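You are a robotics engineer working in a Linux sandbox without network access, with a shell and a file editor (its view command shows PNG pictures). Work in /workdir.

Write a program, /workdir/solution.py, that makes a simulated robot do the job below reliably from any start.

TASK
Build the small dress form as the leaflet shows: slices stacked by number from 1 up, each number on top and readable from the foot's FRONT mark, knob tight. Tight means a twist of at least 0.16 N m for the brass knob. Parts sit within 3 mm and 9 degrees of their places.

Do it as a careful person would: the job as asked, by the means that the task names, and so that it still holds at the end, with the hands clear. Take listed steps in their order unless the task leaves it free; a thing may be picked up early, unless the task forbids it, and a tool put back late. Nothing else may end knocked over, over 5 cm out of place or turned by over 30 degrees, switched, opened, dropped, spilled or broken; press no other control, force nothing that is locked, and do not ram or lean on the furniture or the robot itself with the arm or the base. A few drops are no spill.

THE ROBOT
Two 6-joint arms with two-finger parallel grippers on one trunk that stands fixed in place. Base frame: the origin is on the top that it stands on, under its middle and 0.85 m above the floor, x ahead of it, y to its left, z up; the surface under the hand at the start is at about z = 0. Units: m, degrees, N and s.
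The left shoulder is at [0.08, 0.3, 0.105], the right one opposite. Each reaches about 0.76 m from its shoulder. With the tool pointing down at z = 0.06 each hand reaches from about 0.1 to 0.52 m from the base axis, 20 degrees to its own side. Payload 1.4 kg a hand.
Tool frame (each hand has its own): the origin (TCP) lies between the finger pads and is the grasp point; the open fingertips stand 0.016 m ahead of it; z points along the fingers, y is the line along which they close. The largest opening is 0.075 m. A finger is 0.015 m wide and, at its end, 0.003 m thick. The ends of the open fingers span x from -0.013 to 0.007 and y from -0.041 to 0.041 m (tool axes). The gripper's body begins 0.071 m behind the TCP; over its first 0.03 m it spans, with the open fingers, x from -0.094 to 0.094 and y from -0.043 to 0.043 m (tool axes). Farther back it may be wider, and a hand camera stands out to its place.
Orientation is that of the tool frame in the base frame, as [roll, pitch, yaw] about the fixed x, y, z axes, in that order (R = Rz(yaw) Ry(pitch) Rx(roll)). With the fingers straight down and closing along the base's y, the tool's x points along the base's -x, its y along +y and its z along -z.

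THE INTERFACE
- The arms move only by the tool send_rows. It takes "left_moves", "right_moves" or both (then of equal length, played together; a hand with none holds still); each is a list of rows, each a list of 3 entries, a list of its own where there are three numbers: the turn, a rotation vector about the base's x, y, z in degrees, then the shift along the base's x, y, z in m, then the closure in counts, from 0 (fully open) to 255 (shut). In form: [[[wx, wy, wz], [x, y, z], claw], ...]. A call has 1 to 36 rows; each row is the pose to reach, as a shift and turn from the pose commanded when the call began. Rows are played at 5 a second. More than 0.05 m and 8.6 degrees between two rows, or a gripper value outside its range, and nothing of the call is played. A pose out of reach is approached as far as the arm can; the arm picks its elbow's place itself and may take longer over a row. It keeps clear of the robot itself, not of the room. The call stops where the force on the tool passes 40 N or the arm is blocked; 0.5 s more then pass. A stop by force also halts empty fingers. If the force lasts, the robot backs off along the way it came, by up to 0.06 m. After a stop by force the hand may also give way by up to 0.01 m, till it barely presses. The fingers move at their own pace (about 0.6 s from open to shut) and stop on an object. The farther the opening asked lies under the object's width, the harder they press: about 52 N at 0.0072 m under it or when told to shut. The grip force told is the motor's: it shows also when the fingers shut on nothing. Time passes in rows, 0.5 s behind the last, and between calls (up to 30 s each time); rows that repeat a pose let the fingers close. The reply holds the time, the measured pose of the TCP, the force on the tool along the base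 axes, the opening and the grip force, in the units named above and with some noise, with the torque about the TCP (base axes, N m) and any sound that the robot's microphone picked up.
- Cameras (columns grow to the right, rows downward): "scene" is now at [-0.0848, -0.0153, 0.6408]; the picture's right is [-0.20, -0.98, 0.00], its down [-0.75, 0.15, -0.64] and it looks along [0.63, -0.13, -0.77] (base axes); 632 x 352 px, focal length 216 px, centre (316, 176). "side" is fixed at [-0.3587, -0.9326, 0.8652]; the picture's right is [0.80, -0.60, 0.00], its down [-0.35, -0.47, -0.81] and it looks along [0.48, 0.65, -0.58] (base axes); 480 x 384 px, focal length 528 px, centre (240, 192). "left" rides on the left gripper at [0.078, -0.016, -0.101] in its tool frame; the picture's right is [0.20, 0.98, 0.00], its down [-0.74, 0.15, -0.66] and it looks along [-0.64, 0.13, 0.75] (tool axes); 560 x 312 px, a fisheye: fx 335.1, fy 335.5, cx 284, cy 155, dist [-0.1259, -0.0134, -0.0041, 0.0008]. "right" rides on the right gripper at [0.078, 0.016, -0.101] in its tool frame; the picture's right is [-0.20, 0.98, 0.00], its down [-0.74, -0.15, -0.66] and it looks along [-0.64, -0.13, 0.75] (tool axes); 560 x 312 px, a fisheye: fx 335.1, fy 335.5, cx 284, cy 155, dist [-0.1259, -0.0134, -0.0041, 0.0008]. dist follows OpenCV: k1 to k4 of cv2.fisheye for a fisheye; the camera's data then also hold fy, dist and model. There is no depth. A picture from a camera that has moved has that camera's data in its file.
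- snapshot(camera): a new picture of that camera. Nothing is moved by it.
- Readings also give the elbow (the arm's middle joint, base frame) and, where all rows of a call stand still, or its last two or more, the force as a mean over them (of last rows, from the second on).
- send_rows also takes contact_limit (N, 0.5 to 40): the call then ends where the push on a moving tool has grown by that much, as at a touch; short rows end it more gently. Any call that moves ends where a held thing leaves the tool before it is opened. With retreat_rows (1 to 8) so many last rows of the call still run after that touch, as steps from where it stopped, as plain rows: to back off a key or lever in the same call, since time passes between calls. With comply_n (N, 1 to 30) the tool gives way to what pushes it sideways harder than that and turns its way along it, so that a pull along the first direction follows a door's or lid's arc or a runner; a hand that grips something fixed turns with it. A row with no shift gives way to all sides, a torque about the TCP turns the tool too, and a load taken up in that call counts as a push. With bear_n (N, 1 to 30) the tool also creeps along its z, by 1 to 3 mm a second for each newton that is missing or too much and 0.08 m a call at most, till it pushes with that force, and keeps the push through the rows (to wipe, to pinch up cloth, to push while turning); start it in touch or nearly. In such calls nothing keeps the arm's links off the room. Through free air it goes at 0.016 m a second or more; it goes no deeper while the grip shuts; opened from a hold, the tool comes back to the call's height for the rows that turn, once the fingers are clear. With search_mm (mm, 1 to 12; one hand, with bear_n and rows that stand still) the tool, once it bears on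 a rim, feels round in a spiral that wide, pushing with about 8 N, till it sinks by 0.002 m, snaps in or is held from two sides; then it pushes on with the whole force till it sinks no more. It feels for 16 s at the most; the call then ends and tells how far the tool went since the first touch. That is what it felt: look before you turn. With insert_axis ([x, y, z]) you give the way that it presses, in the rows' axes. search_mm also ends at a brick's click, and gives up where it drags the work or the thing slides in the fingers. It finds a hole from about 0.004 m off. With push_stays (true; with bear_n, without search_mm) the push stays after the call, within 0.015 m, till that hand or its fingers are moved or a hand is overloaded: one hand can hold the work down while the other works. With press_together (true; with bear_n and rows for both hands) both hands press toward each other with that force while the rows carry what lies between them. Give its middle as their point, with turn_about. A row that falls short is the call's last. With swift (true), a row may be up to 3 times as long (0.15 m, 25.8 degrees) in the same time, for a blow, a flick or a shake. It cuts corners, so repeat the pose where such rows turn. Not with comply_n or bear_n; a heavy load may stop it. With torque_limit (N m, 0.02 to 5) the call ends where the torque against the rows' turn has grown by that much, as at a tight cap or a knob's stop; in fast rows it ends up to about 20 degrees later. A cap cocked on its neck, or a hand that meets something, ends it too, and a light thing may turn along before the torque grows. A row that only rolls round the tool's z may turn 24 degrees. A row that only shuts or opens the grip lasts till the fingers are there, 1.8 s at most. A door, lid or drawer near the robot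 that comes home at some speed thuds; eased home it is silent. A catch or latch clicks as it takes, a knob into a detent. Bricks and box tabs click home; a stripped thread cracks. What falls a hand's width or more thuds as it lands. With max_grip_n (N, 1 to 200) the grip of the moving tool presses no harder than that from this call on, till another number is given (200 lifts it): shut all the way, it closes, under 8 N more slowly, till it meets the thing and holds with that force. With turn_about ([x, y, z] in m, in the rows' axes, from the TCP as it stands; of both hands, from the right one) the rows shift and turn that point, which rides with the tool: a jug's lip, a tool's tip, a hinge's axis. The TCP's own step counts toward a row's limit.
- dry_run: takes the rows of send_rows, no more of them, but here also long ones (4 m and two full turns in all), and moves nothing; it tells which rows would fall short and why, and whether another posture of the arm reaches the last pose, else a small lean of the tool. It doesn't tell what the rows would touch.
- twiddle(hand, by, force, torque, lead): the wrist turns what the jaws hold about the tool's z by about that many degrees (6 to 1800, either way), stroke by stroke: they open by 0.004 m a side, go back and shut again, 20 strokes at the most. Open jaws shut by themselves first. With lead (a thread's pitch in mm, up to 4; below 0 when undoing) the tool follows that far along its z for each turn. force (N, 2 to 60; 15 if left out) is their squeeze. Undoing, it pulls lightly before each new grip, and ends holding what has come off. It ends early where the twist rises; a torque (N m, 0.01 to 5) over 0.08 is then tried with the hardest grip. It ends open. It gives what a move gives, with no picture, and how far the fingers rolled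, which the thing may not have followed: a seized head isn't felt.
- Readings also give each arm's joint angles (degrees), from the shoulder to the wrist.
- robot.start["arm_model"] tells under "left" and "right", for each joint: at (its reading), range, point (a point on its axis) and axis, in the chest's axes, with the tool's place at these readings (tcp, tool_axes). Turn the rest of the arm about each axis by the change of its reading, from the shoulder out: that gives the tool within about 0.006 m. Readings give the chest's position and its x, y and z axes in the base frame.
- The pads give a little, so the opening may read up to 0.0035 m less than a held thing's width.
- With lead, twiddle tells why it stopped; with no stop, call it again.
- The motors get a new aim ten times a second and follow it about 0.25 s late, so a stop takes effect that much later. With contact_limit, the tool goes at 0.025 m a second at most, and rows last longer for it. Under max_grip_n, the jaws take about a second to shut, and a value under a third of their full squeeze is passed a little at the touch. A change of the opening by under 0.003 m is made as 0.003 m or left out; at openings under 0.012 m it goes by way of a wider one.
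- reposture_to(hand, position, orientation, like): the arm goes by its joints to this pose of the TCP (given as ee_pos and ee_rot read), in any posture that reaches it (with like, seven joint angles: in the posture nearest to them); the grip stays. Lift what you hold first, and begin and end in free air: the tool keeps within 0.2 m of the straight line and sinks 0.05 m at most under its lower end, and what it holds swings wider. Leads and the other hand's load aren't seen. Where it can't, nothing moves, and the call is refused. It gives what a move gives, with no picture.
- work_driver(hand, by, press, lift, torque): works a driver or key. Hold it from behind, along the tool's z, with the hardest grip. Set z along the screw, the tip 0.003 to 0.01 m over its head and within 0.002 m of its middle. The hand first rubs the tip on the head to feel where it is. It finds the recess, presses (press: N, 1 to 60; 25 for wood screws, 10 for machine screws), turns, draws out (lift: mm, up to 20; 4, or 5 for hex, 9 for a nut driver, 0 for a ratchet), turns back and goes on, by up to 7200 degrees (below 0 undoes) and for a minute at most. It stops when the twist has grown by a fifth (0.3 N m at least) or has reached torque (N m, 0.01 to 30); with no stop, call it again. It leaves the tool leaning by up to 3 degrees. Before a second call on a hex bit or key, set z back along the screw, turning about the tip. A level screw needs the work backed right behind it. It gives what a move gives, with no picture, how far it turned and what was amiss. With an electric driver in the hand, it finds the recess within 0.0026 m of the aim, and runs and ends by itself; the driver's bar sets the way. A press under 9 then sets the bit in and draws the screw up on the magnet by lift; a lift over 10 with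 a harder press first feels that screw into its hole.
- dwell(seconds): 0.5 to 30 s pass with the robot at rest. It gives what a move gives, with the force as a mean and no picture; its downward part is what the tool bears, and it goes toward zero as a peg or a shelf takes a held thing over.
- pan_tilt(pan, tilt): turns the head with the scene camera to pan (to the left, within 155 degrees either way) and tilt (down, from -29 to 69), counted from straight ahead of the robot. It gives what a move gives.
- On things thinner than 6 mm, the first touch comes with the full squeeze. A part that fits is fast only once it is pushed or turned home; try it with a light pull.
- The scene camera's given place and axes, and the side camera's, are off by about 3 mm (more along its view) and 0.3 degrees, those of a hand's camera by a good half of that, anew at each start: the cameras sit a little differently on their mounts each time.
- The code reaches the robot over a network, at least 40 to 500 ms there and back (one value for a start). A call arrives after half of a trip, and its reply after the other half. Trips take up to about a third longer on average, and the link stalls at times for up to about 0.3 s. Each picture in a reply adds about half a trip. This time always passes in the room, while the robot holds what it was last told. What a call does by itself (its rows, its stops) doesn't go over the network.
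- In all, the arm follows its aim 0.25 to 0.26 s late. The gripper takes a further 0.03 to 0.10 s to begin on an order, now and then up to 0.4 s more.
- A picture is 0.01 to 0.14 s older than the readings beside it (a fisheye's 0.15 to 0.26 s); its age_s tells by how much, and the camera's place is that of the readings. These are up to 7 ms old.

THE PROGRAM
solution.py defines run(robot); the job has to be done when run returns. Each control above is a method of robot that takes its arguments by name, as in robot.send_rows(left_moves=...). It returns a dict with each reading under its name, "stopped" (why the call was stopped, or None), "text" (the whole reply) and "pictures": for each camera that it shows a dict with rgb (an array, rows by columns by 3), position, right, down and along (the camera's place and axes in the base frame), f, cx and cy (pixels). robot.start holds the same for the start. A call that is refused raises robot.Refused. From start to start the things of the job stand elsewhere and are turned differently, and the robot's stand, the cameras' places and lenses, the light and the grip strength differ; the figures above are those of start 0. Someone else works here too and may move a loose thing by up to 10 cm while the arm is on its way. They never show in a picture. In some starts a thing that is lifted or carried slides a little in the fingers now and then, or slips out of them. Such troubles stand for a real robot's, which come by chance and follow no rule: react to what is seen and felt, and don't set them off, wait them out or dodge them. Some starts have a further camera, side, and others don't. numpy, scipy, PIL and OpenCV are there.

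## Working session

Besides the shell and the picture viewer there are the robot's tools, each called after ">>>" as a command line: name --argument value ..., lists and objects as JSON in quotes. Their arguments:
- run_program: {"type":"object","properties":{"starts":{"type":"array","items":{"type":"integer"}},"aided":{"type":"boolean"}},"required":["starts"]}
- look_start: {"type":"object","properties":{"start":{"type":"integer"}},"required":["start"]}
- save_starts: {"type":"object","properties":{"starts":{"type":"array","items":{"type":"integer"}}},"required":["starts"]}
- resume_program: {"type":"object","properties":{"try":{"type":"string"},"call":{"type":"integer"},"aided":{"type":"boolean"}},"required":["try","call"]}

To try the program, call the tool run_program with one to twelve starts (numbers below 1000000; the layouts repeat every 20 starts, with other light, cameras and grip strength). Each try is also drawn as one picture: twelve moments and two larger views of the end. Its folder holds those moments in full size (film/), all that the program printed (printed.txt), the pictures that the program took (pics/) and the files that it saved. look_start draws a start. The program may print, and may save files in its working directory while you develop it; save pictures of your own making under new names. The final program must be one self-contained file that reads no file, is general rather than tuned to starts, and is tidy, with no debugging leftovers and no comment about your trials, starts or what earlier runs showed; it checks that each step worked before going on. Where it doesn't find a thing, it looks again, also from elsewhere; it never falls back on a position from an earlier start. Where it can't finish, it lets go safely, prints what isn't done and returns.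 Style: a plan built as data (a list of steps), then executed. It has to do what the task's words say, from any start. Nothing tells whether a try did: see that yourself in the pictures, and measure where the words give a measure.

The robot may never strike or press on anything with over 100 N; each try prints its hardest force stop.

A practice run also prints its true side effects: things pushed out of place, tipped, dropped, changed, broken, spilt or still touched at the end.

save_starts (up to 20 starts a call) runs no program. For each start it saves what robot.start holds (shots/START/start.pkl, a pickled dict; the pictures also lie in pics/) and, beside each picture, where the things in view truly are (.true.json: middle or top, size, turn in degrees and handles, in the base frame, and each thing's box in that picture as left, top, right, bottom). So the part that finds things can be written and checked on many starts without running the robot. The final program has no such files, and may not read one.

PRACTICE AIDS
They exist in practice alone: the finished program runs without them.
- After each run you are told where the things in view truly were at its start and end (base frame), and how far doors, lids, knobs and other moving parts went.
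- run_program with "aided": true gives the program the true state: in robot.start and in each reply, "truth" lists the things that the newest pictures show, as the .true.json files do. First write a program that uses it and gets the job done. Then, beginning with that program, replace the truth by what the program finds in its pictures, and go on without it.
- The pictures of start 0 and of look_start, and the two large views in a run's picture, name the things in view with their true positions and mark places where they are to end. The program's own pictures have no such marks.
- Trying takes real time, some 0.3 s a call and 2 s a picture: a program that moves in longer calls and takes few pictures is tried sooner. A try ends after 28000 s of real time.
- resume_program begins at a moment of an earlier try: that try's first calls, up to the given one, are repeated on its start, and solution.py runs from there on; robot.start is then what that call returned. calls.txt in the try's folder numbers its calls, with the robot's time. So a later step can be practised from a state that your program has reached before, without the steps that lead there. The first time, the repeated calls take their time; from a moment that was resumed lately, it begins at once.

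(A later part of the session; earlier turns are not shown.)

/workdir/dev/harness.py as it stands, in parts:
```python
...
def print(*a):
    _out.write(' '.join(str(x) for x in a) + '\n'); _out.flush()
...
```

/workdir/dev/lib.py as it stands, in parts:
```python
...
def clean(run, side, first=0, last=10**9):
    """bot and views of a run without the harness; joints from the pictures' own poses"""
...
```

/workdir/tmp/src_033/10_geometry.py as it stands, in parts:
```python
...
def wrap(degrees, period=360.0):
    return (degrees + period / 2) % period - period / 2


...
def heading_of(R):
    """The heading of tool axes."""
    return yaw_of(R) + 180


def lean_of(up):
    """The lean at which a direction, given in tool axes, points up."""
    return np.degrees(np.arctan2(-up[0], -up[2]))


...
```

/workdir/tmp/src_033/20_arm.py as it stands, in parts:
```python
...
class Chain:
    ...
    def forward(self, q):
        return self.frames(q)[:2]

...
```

```bash
cd /workdir; cat src/20_arm.py src/50_planning.py
```

```text
# ---------------------------------------------------------------- the arms

JOINTS = [0, 1, 3, 4, 5, 6]
FRICTION = np.array([0.48, 1.05, 1.05, 1.15, 1.0, 0.85])      # degrees that a joint trails its aim
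PLAY = np.array([0.17, 0.057, 0.017, 0.02, 0.11, 0.074])      # degrees that a link trails its motor
SAG = np.array([0.0, 0.05, 0.08, 0.15, 0.45, 0.0])            # degrees per N m of weight
DROOP = np.array([0.0, 0.16, 0.27, 0.0, 0.0, 0.0])            # degrees that a motor rests off its aim
STIFFNESS = np.radians([80.0, 80.0, 80.0, 10.0, 10.0, 10.0])  # N m per degree
ROCKING = np.array([1, -1, 1, -1, 1, 1]) * FRICTION
OPEN = 0.075
LINK = 0.048

# What calibration finds: joint offsets (degrees), the camera's shift (mm) and turn (degrees) on its
# mount, and the arm's shift (mm) and tilt (degrees) on the trunk; usual values and their spread.
ERROR_MEAN = np.r_[np.zeros(15), 0.1, -1.1]
ERROR_SPREAD = np.array([0.4] + [2.0] * 5 + [1.5] * 3 + [0.2] * 3 + [20.0] * 3 + [0.2] * 2)

# Balls (x, y, z, radius) that cover the hand, in tool axes; a finger's y counts from its pad.
FINGER = np.array([[1, 2, 10, 6], [-5, 2, 9, 6], [-1, 4, -3, 8], [-14, 4, -3, 8], [-4, 7, -19, 11], [-25, 7, -20, 11],
                   [-7, 11, -38, 14], [-38, 10, -40, 14], [-10, 14, -58, 17], [-42, 14, -58, 17], [-75, 14, -60, 16]]) * 1e-3
PALM = np.array([[-15, -22, -82, 23], [-15, 22, -82, 23], [-72, -22, -84, 23], [-72, 22, -84, 23],
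                 [-82, -31, -83, 13], [-82, 31, -83, 13],
                 [-44, 0, -110, 34], [-44, 0, -145, 34], [-44, 0, -180, 34],
                 [15, 8, -120, 14], [50, 13, -117, 14], [88, 18, -112, 18]]) * 1e-3

# Corners of what the hand hides from its own camera.
FINGER_HULL = np.array([[6, 0, 16], [6, 3, 16], [-7, 0, 16], [-7, 3, 16], [7, 0, -60], [7, 29, -52], [7, 29, -62],
                        [-55, 0, -43], [-60, 24, -48], [-80, 0, -60], [-90, 24, -60]]) * 1e-3
PALM_HULL = np.array([[x, y, z] for x in (8, -90) for y in (-50, 50) for z in (-66, -95)]) * 1e-3


class Trouble(Exception):
    """A step did not work."""


class Chain:
    """Kinematics of six joints, given by their axes at the angles zero."""

    def __init__(self, zero, points, axes, tcp, tool_axes):
        self.zero, self.points, self.axes, self.tcp, self.tool_axes = zero, points, axes, tcp, tool_axes

    def corrected(self, errors):
        tilt = turn(np.radians([errors[15], errors[16], 0]))
        shift = self.points[0] - tilt @ self.points[0] + errors[12:15] * 1e-3
        return Chain(self.zero - errors[:6], self.points @ tilt.T + shift, self.axes @ tilt.T,
                     tilt @ self.tcp + shift, tilt @ self.tool_axes)

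    def frames(self, q):
        """Tool pose, joint axes and points on them, for one set of joint angles or many."""
        angles, k = np.radians(q - self.zero)[..., None, None], skew(self.axes)
        steps = np.eye(3) + np.sin(angles) * k + (1 - np.cos(angles)) * (k @ k)
        R, t, axes, points = np.eye(3), np.zeros(np.shape(q)[:-1] + (3,)), [], []
        for i, (axis, point) in enumerate(zip(self.axes, self.points)):
            points.append(R @ point + t)
            R = R @ steps[..., i, :, :]
            axes.append(R @ axis)
            t = points[-1] - R @ point
        return R @ self.tcp + t, R @ self.tool_axes, np.stack(axes, -2), np.stack(points, -2)

    def forward(self, q):
        return self.frames(q)[:2]

    def azimuth(self, p):
        return np.degrees(np.arctan2(p[..., 1] - self.points[0, 1], p[..., 0] - self.points[0, 0]))

    def solve(self, p, R, q=None):
        """Joint angles of one or many tool poses; not a number where there are none."""
        if q is None:
            q = np.zeros(p.shape[:-1] + (6,)) + [0, 5, 90, 55, 90, 0]
            q[..., 0] = self.azimuth(p - 0.17 * R[..., 2]) * np.sign(self.axes[0, 2])
            q[..., 5] = yaw_of(R @ self.forward(q)[1].swapaxes(-1, -2)) * np.sign(self.axes[5, 2])
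        for _ in range(16):
            at, turned, axes, points = self.frames(q)
            error = np.concatenate([p - at, 0.2 * rotvec(R @ turned.swapaxes(-1, -2))], -1)
            solved = np.abs(error).max(-1, keepdims=True) < 2e-6
            if solved.all():
                break
            rates = np.concatenate([np.cross(axes, at[..., None, :] - points), 0.2 * axes], -1)
            step = np.linalg.solve(rates @ rates.swapaxes(-1, -2) + 1e-6 * np.eye(6), rates @ error[..., None])[..., 0]
            q = q + np.degrees(step / np.maximum(1, np.abs(step).max(-1, keepdims=True) / 0.45))
        return np.where(solved, q, np.nan)


class Arm:
    """One arm: its calibration, and moves given as true poses of the tool."""

    trim = np.zeros(6)      # degrees added to the joints' aims, by which they fell short nearby

    def __init__(self, bot, name):
        self.bot, self.name = bot, name
        model, chest = bot.reading["arm_model"][name], np.array(bot.reading["chest position"])
        self.model = Chain(np.array(model["at"])[JOINTS], np.array(model["point"])[JOINTS] + chest,
                           unit(np.array(model["axis"])[JOINTS]), np.array(model["tcp"]) + chest,
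                           Rotation.from_matrix(np.array(model["tool_axes"]).T).as_matrix())
        self.limits = np.array(model["range"])[JOINTS]
        self.range = self.limits[:, 0] + [5, 5, 5, 5, 25, 5], self.limits[:, 1] - [5, 5, 5, 5, 25, 5]
        self.side = np.sign(self.model.points[0, 1])
        p, R = self.read_pose()
        camera = View(bot.reading["pictures"][name])
        self.mount = R.T @ (camera.p - p), R.T @ camera.R
        self.claw, self.load = 0, 0.0
        self.held = self.origin = self.way_out = None
        self.rest()
        self.anchor = self.aim, p
        self.correct(ERROR_MEAN)
        self.eye = self.placed(camera, self.aim, OPEN)

    def rest(self):
        """Take the place where the arm stands as the one commanded."""
        self.command = self.motors()
        self.aim = self.joints()

    def correct(self, errors):
        self.errors, self.true = errors, self.model.corrected(errors)

    def room(self, q):
        """Degrees left to the nearest joint limit, or until the hand folds onto the arm's base."""
        unfolded = np.maximum(195 - q[..., 2] - q[..., 3], 137 - q[..., 4])
        return np.nan_to_num(np.minimum(np.minimum(q - self.limits[:, 0], self.limits[:, 1] - q).min(-1), unfolded), nan=-90)

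    def hand_balls(self, width):
        """Balls that cover the hand and what it holds, in tool axes."""
        finger = FINGER + [0, width / 2, 0, 0]
        hand = np.vstack([finger, finger * [1, -1, 1, 1], PALM * [1, -self.side, 1, 1]])
        return hand if self.held is None else np.vstack([hand, self.held.balls()])

    def balls(self, qs, width):
        """Middles and radii of balls that cover the hand, what it holds and the arm, at many joint angles."""
        (p, R, axes, points), hand = self.true.frames(qs), self.hand_balls(width)
        links = np.concatenate([[points[:, 4] + 0.025 * self.side * axes[:, 4]], np.linspace(points[:, 2], points[:, 3], 6),
                                [0.8 * points[:, 2] + 0.2 * points[:, 1]]]).swapaxes(0, 1)
        return (np.concatenate([p[:, None] + hand[:, :3] @ R.swapaxes(1, 2), links], 1),
                np.r_[hand[:, 3], np.full(links.shape[1], LINK)])

    def weight(self, q):
        """Torque of the arm's own weight about each joint."""
        p, R, axes, points = self.model.frames(q)
        masses = [(1, 1.3, (points[1] + points[2]) / 2), (2, 0.9, (points[2] + points[3]) / 2),
                  (3, 0.45, points[4]), (5, 0.9, p - R @ [0.044, 0, 0.1])]
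        return sum((np.arange(6) <= joint) * (axes * np.cross(centre - points, -9.81 * mass * UP)).sum(1)
                   for joint, mass, centre in masses)

    def effort(self, q, force, at=(0, 0, 0)):
        """Degrees to add to the joints' aims so that a point of the tool exerts a force."""
        p, R, axes, points = self.true.frames(q)
        return np.cross(axes, p + R @ at - points) @ force / STIFFNESS

    def read_pose(self):
        reading = self.bot.reading
        return (np.array(reading[self.name + "_ee_pos"]),
                Rotation.from_euler("xyz", reading[self.name + "_ee_rot"], degrees=True).as_matrix())

    def motors(self):
        rough = np.array(self.bot.reading[self.name + "_joint angles"])[JOINTS]
        fine = self.model.solve(*self.read_pose(), rough)
        return fine if np.abs(fine - rough).max() < 0.6 else rough

    def joints(self):
        """Joint angles behind the gears."""
        q = self.motors()
        return q + SAG * self.weight(q) - PLAY * np.clip((self.command - q) / FRICTION, -1, 1)

    def pose(self):
        return self.true.forward(self.joints())

    def hold(self, thing):
        """Take a thing, placed in the base frame, as riding with the tool from now on."""
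        p, R = self.pose()
        self.held = thing.moved(-R.T @ p, R.T)
        return self.held

    def holding(self, p, R):
        """The tool's pose that gives the held thing a pose."""
        axes = R @ self.held.R.T
        return p - axes @ self.held.p, axes

    def carried(self):
        """The held thing, placed in the base frame."""
        return self.held.moved(*self.pose())

    def width(self):
        return self.bot.reading[self.name + "_gripper_width"]

    def camera(self, q, errors):
        p, R = self.model.corrected(errors).forward(q)
        return p + R @ (self.mount[0] + errors[6:9] * 1e-3), R @ turn(np.radians(errors[9:12])) @ self.mount[1]

    def rows(self, a, b):
        """Motor angles from a to b in steps that one row can make."""
        (p0, R0), (p1, R1) = self.model.forward(a), self.model.forward(b)
        if np.linalg.norm(p1 - p0) < 0.048 and np.degrees(np.linalg.norm(rotvec(R1 @ R0.T))) < 8.4:
            return [b]
        return self.rows(a, (a + b) / 2) + self.rows((a + b) / 2, b)

    def send(self, commands, **options):
        """Play motor angles as rows; False if the robot stopped short."""
        commands = np.clip(commands, self.limits[:, 0] + 0.3, self.limits[:, 1] - 0.3)
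        rows = [q for a, b in zip([self.command, *commands], commands) for q in self.rows(a, b)]
        for batch in np.array_split(rows, (len(rows) + 35) // 36):
            p0, R0 = self.model.forward(self.command)
            moves = [[np.degrees(rotvec(R @ R0.T)).tolist(), (p - p0).tolist(), self.claw]
                     for p, R in map(self.model.forward, batch)]
            reply = self.bot.call("send_rows", **{self.name + "_moves": moves}, **options)
            self.command = batch[-1]
            if reply["stopped"] or any("out of reach" in key for key in reply):
                for arm in self.bot.arms:
                    arm.rest()
                return False
        return True

    def play(self, aims, extras, **options):
        """Run through joint aims, each with an extra in degrees, bearing the load in the hand."""
        commands = [q - DROOP - SAG * self.weight(q) + self.effort(q, self.load * UP) + self.trim + extra
                    for q, extra in zip(aims, extras)]
        if not self.send(commands, **options):
            raise Trouble("the %s arm was stopped" % self.name)
        self.aim = aims[-1]

    def line(self, p, R, step, start=None):
        """Joint aims along a straight line of the tool, step metres a row."""
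        q = self.aim if start is None else start
        p0, R0 = self.true.forward(q)
        spin = rotvec(R @ R0.T)
        count = int(max(np.linalg.norm(p - p0) / step, np.linalg.norm(spin) * 0.22 / step)) + 1
        aims = []
        for share in np.arange(1, count + 1) / count:
            q = self.true.solve(p0 + (p - p0) * share, turn(spin * share) @ R0, q)
            if self.room(q) < 0:
                raise Trouble("the %s hand cannot reach" % self.name)
            aims.append(q)
        return aims

    def follow(self, aims, settle=False, **options):
        """Run through aims, leading each joint by its friction; settle rocks the friction out at the end."""
        lead, extras, last = np.zeros(6), [], self.aim
        for q in aims:
            lead = np.clip(lead + (q - last) * 6, -FRICTION, FRICTION)
            extras.append(lead)
            last = q
        settling = rocking([*np.linspace(1.3, 0.55, 18), 0]) if settle else []
        extras += [0.85 * lead, 0.7 * lead] + settling
        self.play(list(aims) + [last] * (len(extras) - len(aims)), extras, **options)
        for _ in range(2):
            if settle and 0.0014 < self.gap() < 0.008:
                note("   trim", (self.pose()[0] - self.true.forward(last)[0]) * 1e3)
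                self.trim = self.trim + 0.8 * (last - self.joints())
                self.play([last] * len(settling), settling)

    def gap(self):
        """How far the tool is from where it should be."""
        return np.linalg.norm(self.pose()[0] - self.true.forward(self.aim)[0])

    def move(self, p, R, step=0.03, settle=False):
        self.follow(self.line(p, R, step), settle)

    def bear(self, aims, force=(0, 0, 0), at=(0, 0, 0), linger=3):
        """Run through aims, rocking the joints, while a point of the tool exerts a force."""
        aims = list(aims) + [aims[-1]] * (linger + 1)
        extras = rocking([1.0] * (len(aims) - 1) + [0])
        self.play(aims, [self.effort(q, force, at) + extra for q, extra in zip(aims, extras)])

    def lower(self, pose, levels, lag):
        """Lower the hand through levels until it lags so far behind; gives the level that it got to."""
        for level in levels:
            p, R = pose(level)
            self.bear(self.line(p, R, max(np.linalg.norm(p - self.pose()[0]) / 8, 0.001)))
            behind = (self.pose()[0] - p)[2]
            note("   lower %.1f behind %.1f" % (level * 1e3, behind * 1e3), (self.pose()[0] - p)[:2] * 1e3)
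            if behind > lag:
                break
        return level + behind

    def grip(self, width, rows=3, **options):
        """Open or shut the fingers where the hand is."""
        self.claw = int(round(255 * (1 - min(width, OPEN) / OPEN)))
        self.send([self.command] * rows, **options)
        return self.width()

    def look(self):
        view = View(self.bot.call("snapshot", camera=self.name)["pictures"][self.name])
        return self.placed(view, self.joints(), self.width())

    def placed(self, view, q, width):
        """A view of this hand's camera with its calibrated place and the fingers masked."""
        view.joints, (view.p, view.R) = q, self.camera(q, self.errors)
        p, R = self.true.forward(q)
        finger = FINGER_HULL + [0, width / 2, 0]
        for corners in (finger, finger * [1, -1, 1], PALM_HULL):
            view.hide(p + corners @ R.T)
        return view

    def mask(self, view):
        """Mask the nearer finger in a view of another camera."""
        p, R = self.pose()
        view.hide(p + (FINGER_HULL + [0, self.width() / 2, 0]) * [1, np.sign((view.p - p) @ R[:, 1]), 1] @ R.T)


def rocking(sizes):
    """Extras that rock every joint to and fro by so many times its friction."""
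    return [(-1) ** (i // 2) * size * ROCKING for i, size in enumerate(sizes)]


class Bot:
    """The robot with its latest readings."""

    def __init__(self, robot):
        self.robot, self.reading = robot, robot.start
        self.arms = self.left, self.right = Arm(self, "left"), Arm(self, "right")

    def call(self, control, **arguments):
        reply = getattr(self.robot, control)(**arguments)
        if "left_ee_pos" in reply:
            self.reading = reply
        return reply




# ---------------------------------------------------------------- free paths

EFFORT = np.array([1.0, 1.0, 1.0, 0.6, 0.6, 0.4])       # how much a degree of each joint counts on a path
BODY = [[0.0, 0.0, 0.05, 0.7], [0.06, 0.3, 0.075, 0.18], [0.06, -0.3, 0.075, 0.18]]     # neck and shoulders, as posts
BENCH = np.array([[-0.15, -0.56], [0.54, 0.51]])        # corners of the work area; things may stand around it
HEADROOM = 0.42                                         # above this, the arms may leave the work area
FLOOR = 0.035                                           # paths stay above whatever lies on the bench
CORNERS = [[0.43, y, 0.12, 0.3] for y in (-0.48, 0.48)]  # left alone until they have been looked at

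# Boxes (lower and upper corner) around the fixtures at the work area's edge: a bin, a press with its
# bed, anvil, ram and lever, and the tray of a machine.
FIXTURES = np.array([[[-0.2, -0.7, -1], [0.17, -0.465, 0.1]], [[0.3, -0.7, -1], [0.6, -0.47, 0.023]],
                     [[0.325, -0.7, -1], [0.435, -0.477, 0.043]], [[0.35, -0.7, -1], [0.6, -0.508, 0.25]],
                     [[0.3, -0.7, 0.25], [0.39, -0.51, 0.34]], [[0.245, -0.7, 0.32], [0.335, -0.505, 0.435]],
                     [[0.488, -0.363, -1], [0.6, -0.252, 0.028]]])


def to_fixtures(points):
    """From each point to the nearest fixture; negative inside one."""
    outside = np.maximum(FIXTURES[:, 0] - points[..., None, :], points[..., None, :] - FIXTURES[:, 1])
    return (np.linalg.norm(np.maximum(outside, 0), axis=-1) + np.minimum(outside.max(-1), 0)).min(-1)


class Space:
    """What the arms keep clear of: the bench, the things on it, the surroundings and each other."""

    def __init__(self, bot):
        self.bot, self.things, self.unknown = bot, {}, CORNERS
        self.chance = np.random.default_rng(0)

    def other(self, arm):
        return self.bot.right if arm is self.bot.left else self.bot.left

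    def gaps(self, points, but=()):
        """From each point to the nearest thing or to the surroundings."""
        posts = np.vstack(BODY + self.unknown + [thing.posts() for name, thing in self.things.items() if name not in but])
        aside = np.linalg.norm(points[..., None, :2] - posts[:, :2], axis=-1) - posts[:, 2]
        above = points[..., None, 2] - posts[:, 3]
        to_posts = np.where((aside > 0) & (above > 0), np.hypot(aside, above), np.maximum(aside, above)).min(-1)
        inside = np.minimum(points[..., :2] - BENCH[0], BENCH[1] - points[..., :2]).min(-1)
        return np.min([to_posts, to_fixtures(points), np.maximum(inside, points[..., 2] - HEADROOM)], 0)

    def clearance(self, arm, qs, width=None, but=(), floor=FLOOR):
        """The least gap at each set of joint angles."""
        centres, radii = arm.balls(np.atleast_2d(qs), arm.width() if width is None else width)
        other = self.other(arm)
        theirs, their_radii = other.balls(other.aim[None], other.width())
        to_other = (np.linalg.norm(centres[:, :, None] - theirs[0], axis=3) - their_radii).min(2) - 0.02
        return (np.min([self.gaps(centres, but), to_other, centres[..., 2] - floor], 0) - radii).min(1)

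    def room_at(self, arm, p, R, **how):
        """Joint angles and clearances of many tool poses; minus one for those out of reach."""
        qs, gaps = arm.true.solve(p, R), np.full(len(p), -1.0)
        reached = arm.room(qs) > 4
        if reached.any():
            gaps[reached] = self.clearance(arm, qs[reached], **how)
        return qs, gaps

    def route(self, arm, goal, margin):
        """A free path to joint angles: the lowest plain one, else from two random trees that grow toward each other."""
        ends = np.array([arm.aim, goal])
        at_ends = self.clearance(arm, ends) - 0.003

        def toward(a, b):
            """The free part of a straight path, and whether that is all of it."""
            qs = np.linspace(a, b, int(np.abs((b - a) * EFFORT).max() / 2) + 2)
            away = np.linalg.norm((qs[:, None] - ends) * EFFORT, axis=2)
            free = self.clearance(arm, qs) > np.minimum(margin, (at_ends + 0.0006 * away).min(1))
            return qs[:None if free.all() else max(free.argmin(), 1)], free.all()

        def grow(tree, target):
            path = min(tree, key=lambda path: np.linalg.norm((path[-1] - target) * EFFORT))
            qs, arrived = toward(path[-1], target)
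            tree.append(np.vstack([path, qs[1:]]))
            return arrived

        p, R = arm.true.forward(ends)
        for rise in (0, 0.03, 0.06, 0.1):
            stops = np.vstack([ends[0], arm.true.solve(p + rise * UP, R, ends), goal]) if rise else ends
            if arm.room(stops).min() > 0:
                legs = [toward(a, b) for a, b in zip(stops, stops[1:])]
                if all(arrived for _, arrived in legs):
                    return np.vstack([qs for qs, _ in legs])
        trees, target = [[ends[:1]], [ends[1:]]], goal
        for attempt in range(300):
            first, second = trees[attempt % 2], trees[1 - attempt % 2]
            grow(first, target)
            if grow(second, first[-1][-1]):
                break
            target = ends[0] + self.chance.uniform(-0.2, 1.2) * (goal - ends[0])
            target = np.clip(target + self.chance.normal(size=6) * self.chance.uniform(5, 35), *arm.range)
        else:
            return None
        path = np.vstack([trees[0][-1], trees[1][-1][::-1]])
        for _ in range(40):
            a, b = np.sort(self.chance.integers(len(path), size=2))
            qs, arrived = toward(path[a], path[b])
            path = np.vstack([path[:a], qs, path[b + 1:]]) if arrived else path
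        return path

    def travel(self, arm, goal, settle=False):
        if arm.room(goal) < 1:
            raise Trouble("the %s hand cannot reach" % arm.name)
        arm.trim = np.zeros(6)
        for margin in (0.025, 0.014):
            path = self.route(arm, goal, margin)
            if path is not None:
                return arm.follow([*path[2:-1:2], goal], settle)
        note("stuck", arm.aim, goal, self.clearance(arm, np.array([arm.aim, goal])))
        raise Trouble("no free path for the %s arm" % arm.name)

    def reach(self, arm, p, R, settle=False):
        self.travel(arm, arm.true.solve(p, R), settle)

    def park(self, arm):
        p, R = np.array([0.27, 0.3 * arm.side, 0.17]), tool(0.0, 10.0)
        if np.linalg.norm(arm.pose()[0] - p) > 0.03:
            self.reach(arm, p, R)

    def peer(self, arm, point, heading, leans):
        """A close view of a point, from as near to a heading as the hand has room."""
        swing, lean, far = combinations([0, 10, -10, 20, -20, 30, -30, 45, -45, 90, -90, 180], leans, [0.075, 0.1, 0.13])
        R = tool(heading + swing, lean)
        qs, gaps = self.room_at(arm, point + 0.02 * R[..., 0] - far[:, None] * R[..., 2], R)
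        self.travel(arm, qs[np.argmax(np.minimum(gaps, 0.015))])
        return arm.look()

    def vantages(self, arm, points, count):
        """Postures from which the camera sees the points steeply, closely and from all sides."""
        eye, need, chosen = copy.copy(arm.eye), np.ones(len(points)), []
        for sector in np.linspace(-1, 1, count) * min(100, 18 * count):
            targets = points[self.chance.choice(len(points), 300, p=need / need.sum())]
            swing, lean, roll, far = self.chance.uniform([-35, -30, -0.3, 0.16], [35, 20, 0.3, 0.28], (300, 4)).T
            R = tool(arm.true.azimuth(targets) + sector + swing, lean) @ turn(roll[:, None] * [1, 0, 0])
            p = targets - R @ arm.mount[0] - far[:, None] * (R @ unit(np.array([-0.4, 0, 1])))
            qs, gaps = self.room_at(arm, p, R)
            options = []
            for q in qs[gaps > 0.03][:40]:
                eye.p, eye.R = arm.camera(q, arm.errors)
                options.append((eye.quality(points), q))
            if options:
                quality, q = max(options, key=lambda option: option[0] @ need)
                need = need * (1 - 0.7 * quality)
                chosen.append(q)
        return chosen
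```

```bash
cd /workdir; cat src/40_fitting.py | head -170; cat dev/fake.py; cat dev/build.sh dev/final.py; ls dev
```

```text
# ---------------------------------------------------------------- shapes, and fitting them to edges

HOLE = 0.0125
STUD = 0.0145
QUARTERS = yawed(np.arange(4) * 90.0)

# How far a fit may shift (m) and turn (radians) a thing about the base's axes.
UPRIGHT = [0.01, 0.01, 0.004, 0, 0, 0.2]
ANY_WAY = [0.01, 0.01, 0.01, 0.15, 0.15, 0.2]


def rim(length, width, centre, eye):
    """Points on a level ellipse, its directions there, and how far the wall under them faces the eye."""
    angle = np.linspace(0, 2 * np.pi, 40, endpoint=False)
    points = np.c_[length * np.cos(angle), width * np.sin(angle), 0 * angle] / 2 + centre
    along = unit(np.c_[-length * np.sin(angle), width * np.cos(angle), 0 * angle])
    return points, along, (np.cross(along, UP) * unit(eye - points)).sum(1)


def flanks(points, facing, depths):
    """The two upright edges under a rim at which its wall turns away from the eye."""
    turning = np.flatnonzero((facing > 0) != np.roll(facing > 0, 1))
    turning -= np.abs(facing[turning - 1]) < np.abs(facing[turning])
    lines = (points[turning, None] - np.array(depths)[:, None] * UP).reshape(-1, 3)
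    return lines, np.tile(UP, (len(lines), 1)), np.full(len(lines), facing.max() > 0.5)


class Thing:
    """An oval or round disc with a square hole. p is the middle of the hole's top, x the long axis.

    The disc's own middle lies bulge along y from the hole and its top boss under the hole's; mark is
    where its lettering is.
    """

    face_down = False

    def __init__(self, name, size, bulge=0.0, boss=0.0, mark=None, weight=0.2):
        self.name, self.size, self.bulge, self.boss, self.mark = name, np.array(size), bulge, boss, mark
        self.weight = weight
        self.p, self.R = np.zeros(3), np.eye(3)

    def at(self, p, R):
        other = copy.copy(self)
        other.p, other.R = p, R
        return other

    def moved(self, p, R):
        """A copy turned by R and then shifted by p."""
        return self.at(p + R @ self.p, R @ self.R)

    def changed(self, step):
        return self.at(self.p + step[:3], turn(step[3:]) @ self.R)

    def middle(self):
        return self.p + self.R @ [0, self.bulge, -self.boss - self.size[2] / 2]

    def bottom(self):
        return self.p - self.R[:, 2] * (self.boss + self.size[2])

    def round(self):
        return self.size[0] == self.size[1]

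    def period(self):
        """The least turn about its axis after which the thing is the same again."""
        return 90.0 if self.round() else 360.0 if self.mark else 180.0

    def tilt(self):
        return np.degrees(np.arccos(min(self.R[2, 2], 1)))

    def tall(self):
        return self.size[2] > 0.015

    def fallen(self):
        return self.tilt() > 50

    def gape(self):
        """How wide the fingers open around the thing."""
        return min(self.size[1] + 0.018 + self.size[2] * np.sin(np.radians(self.tilt())) / 2, OPEN)

    def ways_to_grasp(self):
        """The headings, leans and depths, in its own axes, at which the fingers may take the thing."""
        return (np.arange(0, 360, 10 if self.round() else 180),
                np.outer([1, -1], [48, 60, 72, 90, 110, 125, 140]) if self.fallen() else [0, 15, 25, 33, 42, -15, -28],
                [0.016, 0.011, 0.007] if self.tall() else [self.size[2] - 0.002])

    def upright_at(self, lean):
        """The lean at which a hand stands the thing upright, if it took it at a lean in the thing's axes."""
        return wrap(lean, 180)      # either end of a ring may be up

    def walls(self):
        return [Wall(self, quarter) for quarter in QUARTERS]

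    def balls(self):
        """Balls (x, y, z, radius) in a row that cover the thing."""
        length, width = self.size[:2]
        row = np.linspace(-1, 1, 3)[:, None] * self.R[:, 0] * (length - width) / 2
        return np.c_[self.middle() + row, np.full(3, width / 2)]

    def posts(self):
        """Upright cylinders (x, y, radius, top) that cover the thing."""
        balls, tilt = self.balls(), np.radians(self.tilt())
        return np.c_[balls[:, [0, 1, 3]], balls[:, 2] + balls[:, 3] * np.sin(tilt) + self.size[2] / 2 * np.cos(tilt)]

    def edges(self, eye):
        """Groups of points on edges, the edges' directions and which of them show, in the thing's axes."""
        points, along, facing = rim(*self.size[:2], [0, self.bulge, -self.boss], eye)
        return Hole.edges(self, eye) + [(points, along, (facing > 0.15) | (unit(eye)[2] > 0.06)),
                                        (points - self.size[2] * UP, along, (facing > 0.15) | (unit(eye)[2] < -0.2)),
                                        flanks(points, facing, np.arange(0.002, self.size[2] - 0.001, 0.001))]

    def outline(self, eye):
        points, ways, shown = map(np.concatenate, zip(*self.edges((eye - self.p) @ self.R)))
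        return self.p + points @ self.R.T, ways @ self.R.T, shown


class Hole(Thing):
    """The mouth of a square hole alone."""

    def edges(self, eye):
        side = np.c_[np.full(4, 0.5), np.linspace(-0.3, 0.3, 4), np.zeros(4)] * HOLE
        return [(side @ quarter.T, np.tile(quarter[:, 1], (4, 1)), np.full(4, unit(eye)[2] > 0.2 and not self.fallen()))
                for quarter in QUARTERS]


class Wall(Thing):
    """What lies between a part's hole and its rim on one side, for a pinch with the corner of one fingertip in the hole."""

    def __init__(self, part, quarter):
        outer = np.abs(quarter[:, 1]) @ part.size / 2 + quarter[1, 1] * part.bulge
        super().__init__(part.name, [HOLE, outer - HOLE / 2, part.size[2]], outer / 2 + HOLE / 4)
        self.p, self.R, self.whole = part.p, part.R @ quarter, part.at(np.zeros(3), quarter.T)

    def balls(self):
        return self.whole.moved(self.p, self.R).balls()

    def gape(self):
        return self.size[1] + 0.009

    def ways_to_grasp(self):
        return [0, 180], [42, 47], [0.0055]


class Block(Thing):
    """An oblong block."""

    def edges(self, eye):
        side = np.c_[np.full(8, 0.5), np.linspace(-0.4, 0.4, 8), np.zeros(8)]
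        down = np.linspace(0.1, 0.7, 8)[:, None] * self.size * -UP
        top = [(side @ quarter.T * self.size, np.tile(quarter[:, 1], (8, 1)), np.full(8, True)) for quarter in QUARTERS]
        return top + [(corner + down, np.tile(UP, (8, 1)), np.full(8, (corner * (eye - corner) > 0).sum() == 1))
                      for corner in QUARTERS @ [0.5, 0.5, 0] * self.size]

    def balls(self):
        corners = self.middle() + (QUARTERS @ [1, 1, 0] * self.size / 3) @ self.R.T
        return np.c_[np.vstack([self.middle(), corners]), self.size[0] * np.array([0.5, 0.2, 0.2, 0.2, 0.2])]


class Knob(Thing):
    """A fluted drum with a narrower flat top, on a narrower hub."""

    def period(self):
        return 1.0

    def upright_at(self, lean):
        return lean

    def walls(self):
        return []
# kinematic dry run of the plan on surveyed layouts
import prep, lib, time, traceback
from prep import *
def things_of(run):
    f='tmp/things_%s.pkl'%run
    b,V=cached('runs/'+run)
    if not os.path.exists(f):
        F=recognise([v for v in V if v.name=='left'],*SIDES['left']); F.update(recognise([v for v in V if v.name=='right'],*SIDES['right']))
        pickle.dump({k:(t.p,t.R) for k,t in F.items()},open(f,'wb'))
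    D=pickle.load(open(f,'rb')); T={t.name:t.at(*D[t.name]) for t in [FOOT,KNOB]+STACK if t.name in D}
    tr=V[-1].truth[1]; T['spine']=SPINE.at(np.r_[tr['centre'][:2],.261],yawed(tr['yaw'])); T['block']=BLOCK.at(np.r_[tr['centre'][:2],.048],yawed(tr['yaw']+90.))
    if 'column' not in T:
        R=turn(np.radians([0,26,0]))@yawed(25.); T['column']=STACK[0].at(V[-1].truth[2]['centre']+.015*R[:,2],R)
    return b,T
ROWS=[0]; LOW=[1]
def send(self,commands,**k): self.command=commands[-1]; ROWS[0]+=len(commands)+4; return True
def grip(self,width,rows=3,**k):
    ROWS[0]+=7; self._w=width if width else self._want-.001; return self._w
def ffit(thing,views,spread,reaches=()):
    t=thing.changed(np.zeros(6)); t.support=.9; return t
_g=Bench.grip
def bgrip(self,arm,t): arm._want=t.size[1]; _g(self,arm,t)
def flower(s,pose,levels,lag):
    l=0 if levels[0]==-.004 else levels[-1]+(.01 if lag>.01 else .002); s.move(*pose(l)); return l
N=[0]
_res=Builder.resists
def resists(s,*a): s.hand._want=.029; N[0]+=1; return _res(s,*a)
_follow=Arm.follow
def follow(s,aims,settle=False,**k):
    if k and N[0]>=28: _follow(s,aims[:5]); s.bot.reading['stopped']='torque'; raise Trouble('x')
    _follow(s,aims,settle)
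FLIP=set(os.environ.get('FLIP','').split(','))
def lettering(t,v):
    return 0. if t.name in FLIP else .1
_shed=Bench.shed
def shed(s,arm,lean):
    t=arm.held; t0=time.time(); _shed(s,arm,lean); FLIP.discard(t.name); print('   shed took',time.time()-t0)
    if t.name!='spine': s.things[t.name]=lib.PARTS[t.name].at(s.lost[t.name]+.02*UP,yawed(33.))
def fsearch(s,n):
    t=s.things[n]; s.things[n]=lib.PARTS[n].at(t.p,t.R)
def patch():
    Bench.search=fsearch
    Arm.send=send; Arm.grip=grip; Arm.joints=lambda s:s.aim; Arm.width=lambda s:getattr(s,'_w',.075); Bench.grip=bgrip; Builder.resists=resists; Arm.follow=follow; Bench.shed=shed
    lib.fit=ffit; lib.locate=lambda t,v,s,*a,**k:ffit(t,v,s); Arm.lower=flower; Arm.look=lambda s:(lambda v:(setattr(v,'p',s.camera(s.aim,s.errors)[0]),v)[1])(copy.copy(s.eye)); lib.readable=lambda t,v:t; lib.lettering=lettering
    lib.note=lambda *a,**k: print('   ',*a) if a[0] in SHOW and (a[0]!='carry' or not os.environ.get('Q') or float(a[3].split()[1])<2) else None
SHOW=('strokes','lay flat',"pull out","stand up",'carry','stuck','steady','shed')
if __name__=='__main__':
    L=[(run,)+things_of(run) for run in sys.argv[1:]]; patch()
    for run,b,T0,off in [(run,b,T,off) for run,b,T in L for off in os.environ.get('FOOT','0,0,0').split()]:
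        b=copy.deepcopy(b); T=copy.deepcopy(T0); dx,dy,dw=map(float,off.split(',')); T['foot']=T['foot'].at(T['foot'].p+[dx/1e3,dy/1e3,0],yawed(dw)@T['foot'].R); print('foot',off,T['foot'].p*1e3)
        B=Builder(b); B.things=T; B.unknown=[]; t=time.time(); ROWS[0]=0; N[0]=0; print(run); FLIP.update(os.environ.get('FLIP','').split(','))
        try:
            for step in PLAN[2:]: getattr(B,step[0])(*step[1:])
        except Exception: print(step,traceback.format_exc()[-420:])
        print('  cpu',time.time()-t,'sim',ROWS[0]/5)
#!/bin/sh
# build.sh [run call]
cd /workdir
{ cat src/*.py dev/harness.py; if [ -n "$1" ]; then echo "RESUME = ('$1', $2)"; else echo "RESUME = None"; fi; cat dev/${3:-e17}.py; } > solution.py
python -m pyflakes solution.py 2>/dev/null; python -c "import ast;ast.parse(open('solution.py').read())"
# builds the final program: the sources without their logging lines
import ast, glob, re, builtins, sys
text = ''.join(open(f).read() for f in sorted(glob.glob('/workdir/src/*.py')))
text = ''.join(l for l in text.splitlines(True) if not re.match(r'\s*note\(', l))
text = re.sub(r'\n{4,}', '\n\n\n', text)
text = re.sub(r'([^\n])\n\n?(# -{20,})', r'\1\n\n\n\2', text)
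tree = ast.parse(text)
assert 'note(' not in text
stored, loaded = set(dir(builtins)), []
for n in ast.walk(tree):
    if isinstance(n, ast.Name): (loaded.append if isinstance(n.ctx, ast.Load) else stored.add)(n.id)
    elif isinstance(n, (ast.FunctionDef, ast.ClassDef)): stored.add(n.name)
    elif isinstance(n, ast.arg): stored.add(n.arg)
    elif isinstance(n, ast.alias): stored.add(n.asname or n.name)
    elif isinstance(n, ast.ExceptHandler) and n.name: stored.add(n.name)
print('undefined', set(loaded) - stored)
attrs = {n.attr for n in ast.walk(tree) if isinstance(n, ast.Attribute) and isinstance(n.ctx, ast.Load)} | {n.value for n in ast.walk(tree) if isinstance(n, ast.Constant) and isinstance(n.value, str)}
print('unused', {n for n in stored - set(dir(builtins)) if n not in loaded and n not in attrs and not n.startswith('_')})
for f in ast.walk(tree):
    if isinstance(f, ast.FunctionDef):
        names = [n for n in ast.walk(f) if isinstance(n, ast.Name)]
        idle = ({n.id for n in names if isinstance(n.ctx, ast.Store)} | {a.arg for a in f.args.args}) - {n.id for n in names if isinstance(n.ctx, ast.Load)} - {'_', 'self'}
        if idle: print('idle in', f.name, idle)
print(len(text.splitlines()), 'lines; longest', max(map(len, text.splitlines())))
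open(sys.argv[1] if len(sys.argv) > 1 else '/workdir/solution.py', 'w').write(text)
a1.py
a2.py
a3.py
a4.py
a5.py
a6.py
a7.py
a8.py
b1.py
b2.py
b3.py
b4.py
b5.py
b6.py
b7.py
base0.py
base1.py
build.sh
c1.py
c2.py
c3.py
c4.py
c5.py
c6.py
c7.py
c8.py
c9.py
cam.py
cloud.py
collect.py
d1.py
d2.py
d3.py
d4.py
e10.py
e11.py
e12.py
e13.py
e14.py
e15.py
e16.py
e17.py
e18.py
e19.py
e20.py
e21.py
e27.py
e28.py
e29.py
e30.py
e31.py
ed1.py
fake.py
fake2.py
final.py
fit2.py
fitmodel.py
harness.py
kin.py
kin0.py
lib.py
pairs.py
prep.py
r1.py
r2.py
r3.py
r4.py
replay.py
s1.py
s2.py
sfm.py
show.py
t1.py
t10.py
t11.py
t12.py
t13.py
t14.py
t15.py
t16.py
t17.py
t18.py
t19.py
t2.py
t20.py
t21.py
t22.py
t23.py
t24.py
t25.py
t26.py
t27.py
t28.py
t29.py
t3.py
t30.py
t31.py
t32.py
t33.py
t34.py
t35.py
t36.py
t4.py
t40.py
t5.py
t6.py
t7.py
t8.py
t9.py
u1.py
u2.py
u3.py
u4.py
u5.py
v1.py
w1.py
w2.py
w3.py
w4.py
w5.py
w6.py
w7.py
w8.py
w9.py
x1.py
x2.py
x3.py
x4.py
x5.py
x6.py
x7.py
y1.py
y2.py
y3.py
y4.py
y5.py
y6.py
z1.py
z2.py
z3.py
z4.py
z5.py
z6.py
z7.py
z8.py
```

```bash
cd /workdir; cat src/10_geometry.py; sed -n 170,290p src/40_fitting.py; sed -n 145,152p src/70_building.py; nproc
```

```text
"""Build the dress form: plant the spine in the foot, thread the parts onto it in order and tighten the knob.

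Each arm is first calibrated from the pictures of its own camera. The parts are found and told apart by
fitting their outlines to edges in those pictures, and each is looked at again just before it is taken.
The steps of the job are listed in PLAN at the end of this file.
"""

import copy

import cv2
import numpy as np
from scipy import sparse
from scipy.sparse.csgraph import connected_components
from scipy.spatial.transform import Rotation

UP = np.array([0.0, 0.0, 1.0])


# ---------------------------------------------------------------- geometry

def skew(v):
    """Cross-product matrices of one or many vectors."""
    k = np.zeros(np.shape(v)[:-1] + (3, 3))
    k[..., 0, 1], k[..., 0, 2], k[..., 1, 2] = -v[..., 2], v[..., 1], -v[..., 0]
    return k - np.swapaxes(k, -1, -2)


def turn(vector):
    """Rotation matrices of one or many rotation vectors in radians."""
    return Rotation.from_rotvec(vector).as_matrix()


def rotvec(matrix):
    return Rotation.from_matrix(matrix).as_rotvec()


def yawed(degrees):
    return turn(np.radians(degrees)[..., None] * UP)


def yaw_of(matrix):
    return np.degrees(np.arctan2(matrix[..., 1, 0], matrix[..., 0, 0]))


def wrap(degrees, period=360.0):
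    return (degrees + period / 2) % period - period / 2


def tool(heading, lean):
    """Tool axes for fingers that lean from straight down toward a heading and close level."""
    return yawed(heading) @ turn(np.radians(lean)[..., None] * [0, -1, 0]) @ np.diag([-1.0, 1.0, -1.0])


def heading_of(R):
    """The heading of tool axes."""
    return yaw_of(R) + 180


def lean_of(up):
    """The lean at which a direction, given in tool axes, points up."""
    return np.degrees(np.arctan2(-up[0], -up[2]))


def ahead(heading):
    return yawed(heading)[..., 0]


def combinations(*values):
    """One flat array for each list of values, together running through all their combinations."""
    return [a.ravel().astype(float) for a in np.meshgrid(*values, indexing="ij")]


def unit(v):
    return v / np.linalg.norm(v, axis=-1, keepdims=True)


class View:
    """A picture with its lens and the camera's place (p) and axes (columns of R)."""

    def __init__(self, picture):
        self.rgb = picture["rgb"]
        self.p = np.array(picture["position"], float)
        axes = np.array([picture["right"], picture["down"], picture["along"]]).T
        self.R = Rotation.from_matrix(axes).as_matrix()
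        self.f = np.array([picture["f"], picture.get("fy", picture["f"])])
        self.centre = np.array([picture["cx"], picture["cy"]])
        self.dist = np.array(picture["dist"]) if picture.get("model") == "fisheye" else None
        self.free = np.ones(self.rgb.shape[:2], np.uint8)

    def sample(self, pixels):
        """Colours at a two-dimensional array of pixel places."""
        return cv2.remap(self.rgb, pixels.astype(np.float32), None, cv2.INTER_LINEAR).astype(np.float32)

    def hide(self, corners):
        """Mask what lies behind a convex body."""
        outline = cv2.convexHull(self.project(np.linspace(corners[:, None], corners[None], 5).reshape(-1, 3)).astype(np.int32))
        cv2.fillConvexPoly(self.free, outline, 0)
        cv2.polylines(self.free, [outline], True, 0, 9)

    def sees(self, points):
        """Which points lie in the picture and are not masked."""
        column, row = np.moveaxis(np.round(self.project(points)).astype(int), -1, 0)
        height, width = self.free.shape
        inside = (column > 3) & (column < width - 4) & (row > 3) & (row < height - 4)
        return inside & (self.free[row * inside, column * inside] > 0)

    def quality(self, points):
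        """From 0 to 1, how steeply and closely points are seen."""
        way = self.p - points
        return self.sees(points) * unit(way)[..., 2] ** 3 * np.minimum(1, 0.2 / np.linalg.norm(way, axis=-1))

    def bend(self, angle):
        if self.dist is None:
            return np.tan(np.minimum(angle, 1.5))
        return angle * np.polyval(np.r_[self.dist[::-1], 1.0], angle * angle)

    def project(self, points):
        local = (points - self.p) @ self.R
        side = np.maximum(np.hypot(local[..., 0], local[..., 1]), 1e-12)
        angle = np.minimum(np.arctan2(side, local[..., 2]), 1.35)
        return local[..., :2] * (self.bend(angle) / side)[..., None] * self.f + self.centre

    def rays(self, pixels):
        """Unit rays through pixels, in the camera's own axes."""
        flat = (pixels - self.centre) / self.f
        radius = np.maximum(np.hypot(flat[..., 0], flat[..., 1]), 1e-12)
        angles = np.linspace(0, 1.35, 2000)
        angle = np.interp(radius, self.bend(angles), angles)
        return np.concatenate([flat * (np.sin(angle) / radius)[..., None], np.cos(angle)[..., None]], -1)


        return []

    def edges(self, eye):
        top, along, _ = rim(0.024, 0.024, 0, eye)
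        drum, _, facing = rim(0.029, 0.029, 0, eye)
        hub, _, hub_facing = rim(0.0195, 0.0195, -0.0235 * UP, eye)
        edges = [(top, along, np.full(len(top), eye[2] > 0)), (drum - 0.003 * UP, along, np.abs(facing + 0.05) < 0.2),
                 (drum - 0.016 * UP, along, (facing > 0.15) | (unit(eye)[2] < -0.7)), flanks(drum, facing, np.arange(0.005, 0.016, 0.001))]
        if unit(eye)[2] < 0.4:
            edges += [(hub, along, (hub_facing > 0.15) | (unit(eye)[2] < -0.3)), flanks(hub, hub_facing, np.arange(-0.005, 0, 0.0005))]
        return edges


class Spine(Thing):
    """The square rod. p is the middle of its shoulder, on which the stud stands; bare is how much of it
    shows, and parts are what it carries, placed in its own axes."""

    bare, parts = 0.2, ()

    def topmost(self):
        """A copy of which little more than the stud shows."""
        top = self.at(self.p, self.R)
        top.bare = 0.03
        return top

    def balls(self):
        return np.c_[self.p + np.linspace(STUD, -self.size[2], 14)[:, None] * self.R[:, 2], np.full(14, 0.012)]

    def posts(self):
        return np.array([[self.p[0], self.p[1], 0.01, self.p[2] + STUD]])

    def edges(self, eye):
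        down = np.arange(0.004, self.bare, 0.004)[:, None] * -UP
        rod = [(corner + down, np.tile(UP, (len(down), 1)), np.full(len(down), (corner * (eye - corner) > 0).sum() == 1))
               for corner in QUARTERS @ (self.size * [0.5, 0.5, 0])]
        tip, along, facing = rim(0.0055, 0.0055, STUD * UP, eye)
        stud = [flanks(tip, facing, np.arange(0.001, 0.013, 0.001)), (tip, along, facing < -0.93)]
        side = np.c_[np.full(6, 0.5), np.linspace(-0.35, 0.35, 6), np.full(6, -1.0)] * self.size
        end = [(side @ quarter.T, np.tile(quarter[:, 1], (6, 1)), np.full(6, self.bare > 0.25 and unit(eye) @ quarter[:, 0] > 0.2))
               for quarter in QUARTERS]
        return rod + stud + end + [part.outline(eye) for part in self.parts[-2:]]


def edge_near(view, pixels, normals, reach):
    """Offset along each normal of the clearest edge within reach pixels, and its contrast."""
    offsets = np.arange(-reach - 1.5, reach + 1.6, 0.5)
    lines = pixels[:, None] + offsets[:, None] * normals[:, None]
    aside = normals[:, None, ::-1] * [1, -1]
    profile = sum(view.sample(lines + shift * aside) for shift in (-1, 0, 1)) / 3
    contrast = np.linalg.norm(profile[:, 4:] - profile[:, :-4], axis=2)
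    offsets = offsets[2:-2]
    peak = (contrast[:, 1:-1] >= contrast[:, :-2]) & (contrast[:, 1:-1] >= contrast[:, 2:])
    best = (peak * np.sqrt(contrast[:, 1:-1]) * np.exp(-0.5 * (offsets[1:-1] / reach) ** 2)).argmax(1) + 1
    before, at, after = (contrast[np.arange(len(best)), best + i] for i in (-1, 0, 1))
    fine = 0.25 * (after - before) / np.maximum(2 * at - before - after, 1e-6)
    return offsets[best] + np.clip(fine, -0.25, 0.25), at * peak.any(1)


def compare(thing, views, reach):
    """For each point of a thing's outline in the views: the pixels to the nearest edge, that edge's
    contrast, and by how many pixels the point follows each shift and turn of the thing."""
    rows = [np.zeros((0, 8))]
    for view in views:
        points, ways, shown = thing.outline(view.p)
        shown &= view.sees(points)
        if shown.sum() >= 8:
            points, ways = points[shown], ways[shown]
            pixels = view.project(points)
            rates = (view.project(points[:, None] + 1e-5 * np.eye(3)) - pixels[:, None]) / 1e-5
            normals = unit(np.einsum("ni,nij->nj", ways, rates))[:, ::-1] * [1, -1]
            by_shift = np.einsum("nij,nj->ni", rates, normals)
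            rows.append(np.c_[(*edge_near(view, pixels, normals, reach), by_shift, np.cross(points - thing.p, by_shift))])
    rows = np.vstack(rows)
    return rows[:, 0], rows[:, 1], rows[:, 2:]


def fit(thing, views, spread, reaches=(6, 4, 3, 2, 2)):
    """A copy of a thing moved onto its edges in the views, with the share of its outline that they support."""
    spread, total = np.maximum(spread, 1e-7), np.zeros(6)
    for reach in reaches:
        miss, contrast, slope = compare(thing.changed(total), views, reach)
        step = np.zeros(6)
        for scale in reach * np.array([1, 0.5, 0.3, 0.2]):
            weight = np.minimum(contrast / 25, 1) / (1 + ((miss - slope @ step) / scale) ** 2) / 0.5 ** 2
            step = np.linalg.solve(slope.T @ (weight[:, None] * slope) + np.diag(spread ** -2),
                                   slope.T @ (weight * miss) - total / spread ** 2)
        total += step
    fitted = thing.changed(total)
    fitted.support = np.sum((np.abs(miss - slope @ step) < 0.9) & (contrast > 8)) / max(len(miss), 14)
    return fitted


def refit(thing, views, spread):
    """The best fit of a thing that may lie some millimetres off in any level direction."""
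    starts = [thing.changed(np.r_[x, y, 0, 0, 0, 0]) for x, y in zip(*combinations(*[(0, -0.0035, 0.0035)] * 2))]
    fits = [fit(thing, views, spread, (12, 8, 5, 3, 2, 2))] + [fit(start, views, spread, (5, 3, 2, 2)) for start in starts]
    return max(fits, key=lambda guess: guess.support)


def locate(thing, view, spread, asides=range(-8, 9, 2), ups=(-3, 0, 3)):
    """The best fit in one view of a thing that may be so many millimetres to the side or higher."""
    across = unit(np.cross(thing.p - view.p, UP))
    starts = [thing.changed(np.r_[aside * across + up * UP, 0, 0, 0] / 1e3) for aside, up in zip(*combinations(asides, ups))]
    scale = (np.abs(asides).max() * np.array([1, 1, 0]) + np.abs(ups).max() * UP + 2) / 1e3
    return max((fit(start, [view], spread, (4, 3, 2, 2)) for start in starts),
               key=lambda guess: guess.support - 0.1 * np.sum(((guess.p - thing.p) / scale) ** 2))


def triangulated(views, point, offsets):
    """An offset near a point, from what each view tells of it across its line of sight."""
    across = np.array([np.eye(3) - np.outer(ray, ray) for ray in unit(point - np.array([view.p for view in views]))])
    return np.linalg.solve(across.sum(0) + 1e-3 * np.eye(3), np.einsum("nij,nj->i", across, offsets))
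            raise Trouble("the spine did not go into the socket")
        self.release(arm)
        self.things["spine"] = planted
        self.fixed.add("spine")
        self.withdraw()

    def behind(self, p, R):
        """A pose of the open hand clear of the spine, behind one that is around it and easier on the wrist."""
2
```

```bash
cd /workdir; cat src/45_finding.py | sed -n 1,40p; cat > dev/f1.py <<'E'
# rebuild the cap's carry of 034_start523 without the robot
import lib, fake, sys
from lib import *
b, V = clean('034_start523', 'right', 1070, 1135)
for v in V: print(v.n, b.right.true.forward(v.joints)[0]*1e3, 'heading', wrap(heading_of(b.right.true.forward(v.joints)[1])), 'lean', lean_of(b.right.true.forward(v.joints)[1][2]), v.joints)
b2, VL = clean('034_start523', 'left', 1140, 1155)
for v in VL: print(v.n, b2.left.true.forward(v.joints)[0]*1e3, 'heading', wrap(heading_of(b2.left.true.forward(v.joints)[1])), 'lean', lean_of(b2.left.true.forward(v.joints)[1][2]), v.joints)
E
cd dev && python f1.py
```

```text
# ---------------------------------------------------------------- finding the parts

# Length, width and bulge of the slices in mm, from number 1 up.
SLICES = [(90, 58, 1), (87, 56, 2), (82, 54, 2), (75, 50, 1), (69, 46, 0), (62, 42, 0), (65, 49, -1),
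          (72, 53, -2), (78, 58, -4), (80, 54, -2), (86, 48, 0), (94, 42, 1), (68, 34, 1)]
FOOT = Thing("foot", [0.156, 0.116, 0.018], boss=0.018, mark=[0, -0.038])
SPINE = Spine("spine", [0.012, 0.012, 0.253], weight=1.4)
BLOCK = Block("block", [0.032, 0.040, 0.048])       # in which the spine stands at first
KNOB = Knob("knob", [0.029, 0.029, 0.0235], weight=0.9)
STACK = [Thing("column", [0.032, 0.032, 0.030]), Thing("hem", [0.096, 0.059, 0.009]),
         *[Thing("slice %d" % (i + 1), [length / 1e3, width / 1e3, 0.012], bulge / 1e3, mark=[0.017, 0])
           for i, (length, width, bulge) in enumerate(SLICES)],
         Thing("neck", [0.026, 0.026, 0.020]), Thing("cap", [0.033, 0.033, 0.009])]
LOOSE = {part.name: part for part in STACK + [KNOB]}
MAT = 0.008
PITCH = 0.002
PARALLAX = 20.0     # degrees between two views, under which a large part far away looks like a small one nearby
BLANK = 0.04        # less fine detail than this is no lettering


def level_grid(low, high, pitch, z):
    xs, ys = (np.arange(a, b, pitch) for a, b in zip(low, high))
    return np.stack(np.broadcast_arrays(xs[:, None], ys, z), -1)


def mosaic(views, points):
    """Logarithms of the colours on a grid of points, from the views that see them best; and where any does."""
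    total, weights = 0, 1e-9
    for view in views:
        weight = view.quality(points)[..., None] ** 2
        total = total + weight * np.log(view.sample(view.project(points)) + 8)
        weights = weights + weight
    return (total / weights).astype(np.float32), cv2.erode(weights[..., 0], np.ones((13, 13))) > 1e-4


def ring_mean(image, inner, outer):
    radius = np.hypot(*np.mgrid[-8:9, -8:9]) * PITCH
    ring = (radius >= inner) & (radius <= outer)
1072 [130.46  16.88 103.3 ] heading 78.27411524944972 lean 3.3011521946290876 [76.09 18.73 87.71 70.68 87.   -2.12]
1075 [ 298.75 -435.67  106.14] heading 70.87773082297247 lean -13.141754619726521 [-12.28   0.63 112.75  67.55 103.57 -83.35]
1091 [134.39  15.44 120.74] heading 92.45688778380259 lean 2.505713188372189 [ 77.1   19.34  83.    75.91  87.09 -15.3 ]
1101 [259.91 -41.42 314.73] heading 77.97444970013328 lean 59.551352975219984 [ 39.67 -17.1   92.6   50.62  60.38 -20.54]
1105 [263.52 -42.31 311.82] heading 77.66014661839881 lean 59.56298443433982 [ 39.33 -17.24  93.5   49.69  60.78 -20.48]
1111 [258.08 -36.14 309.93] heading 79.19590723261052 lean 58.70085466956913 [ 41.75 -16.98  93.29  49.81  62.92 -20.16]
1129 [131.22  16.89 101.47] heading 77.76972701257193 lean 2.7297549509114614 [75.93 19.33 87.4  70.96 87.01 -1.79]
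1132 [ 395.21 -303.66   88.13] heading 28.11998922872226 lean 22.392731030040622 [ -2.39   5.89 108.16  47.38  79.2  -28.6 ]
1149 [138.53  54.02 155.27] heading -71.63792869950936 lean -0.31271850329190415 [69.1   7.53 90.21 83.05 84.94 -2.56]
1153 [196.58  80.85 112.67] heading -139.28396400830343 lean -5.196829861363035 [ 71.75  -7.09 116.05  64.05  97.37 -68.39]
1155 [171.28  81.53 130.74] heading -123.1931552897853 lean 3.917912863888176 [ 66.77   0.93 102.29  78.53  83.35 -56.68]
```

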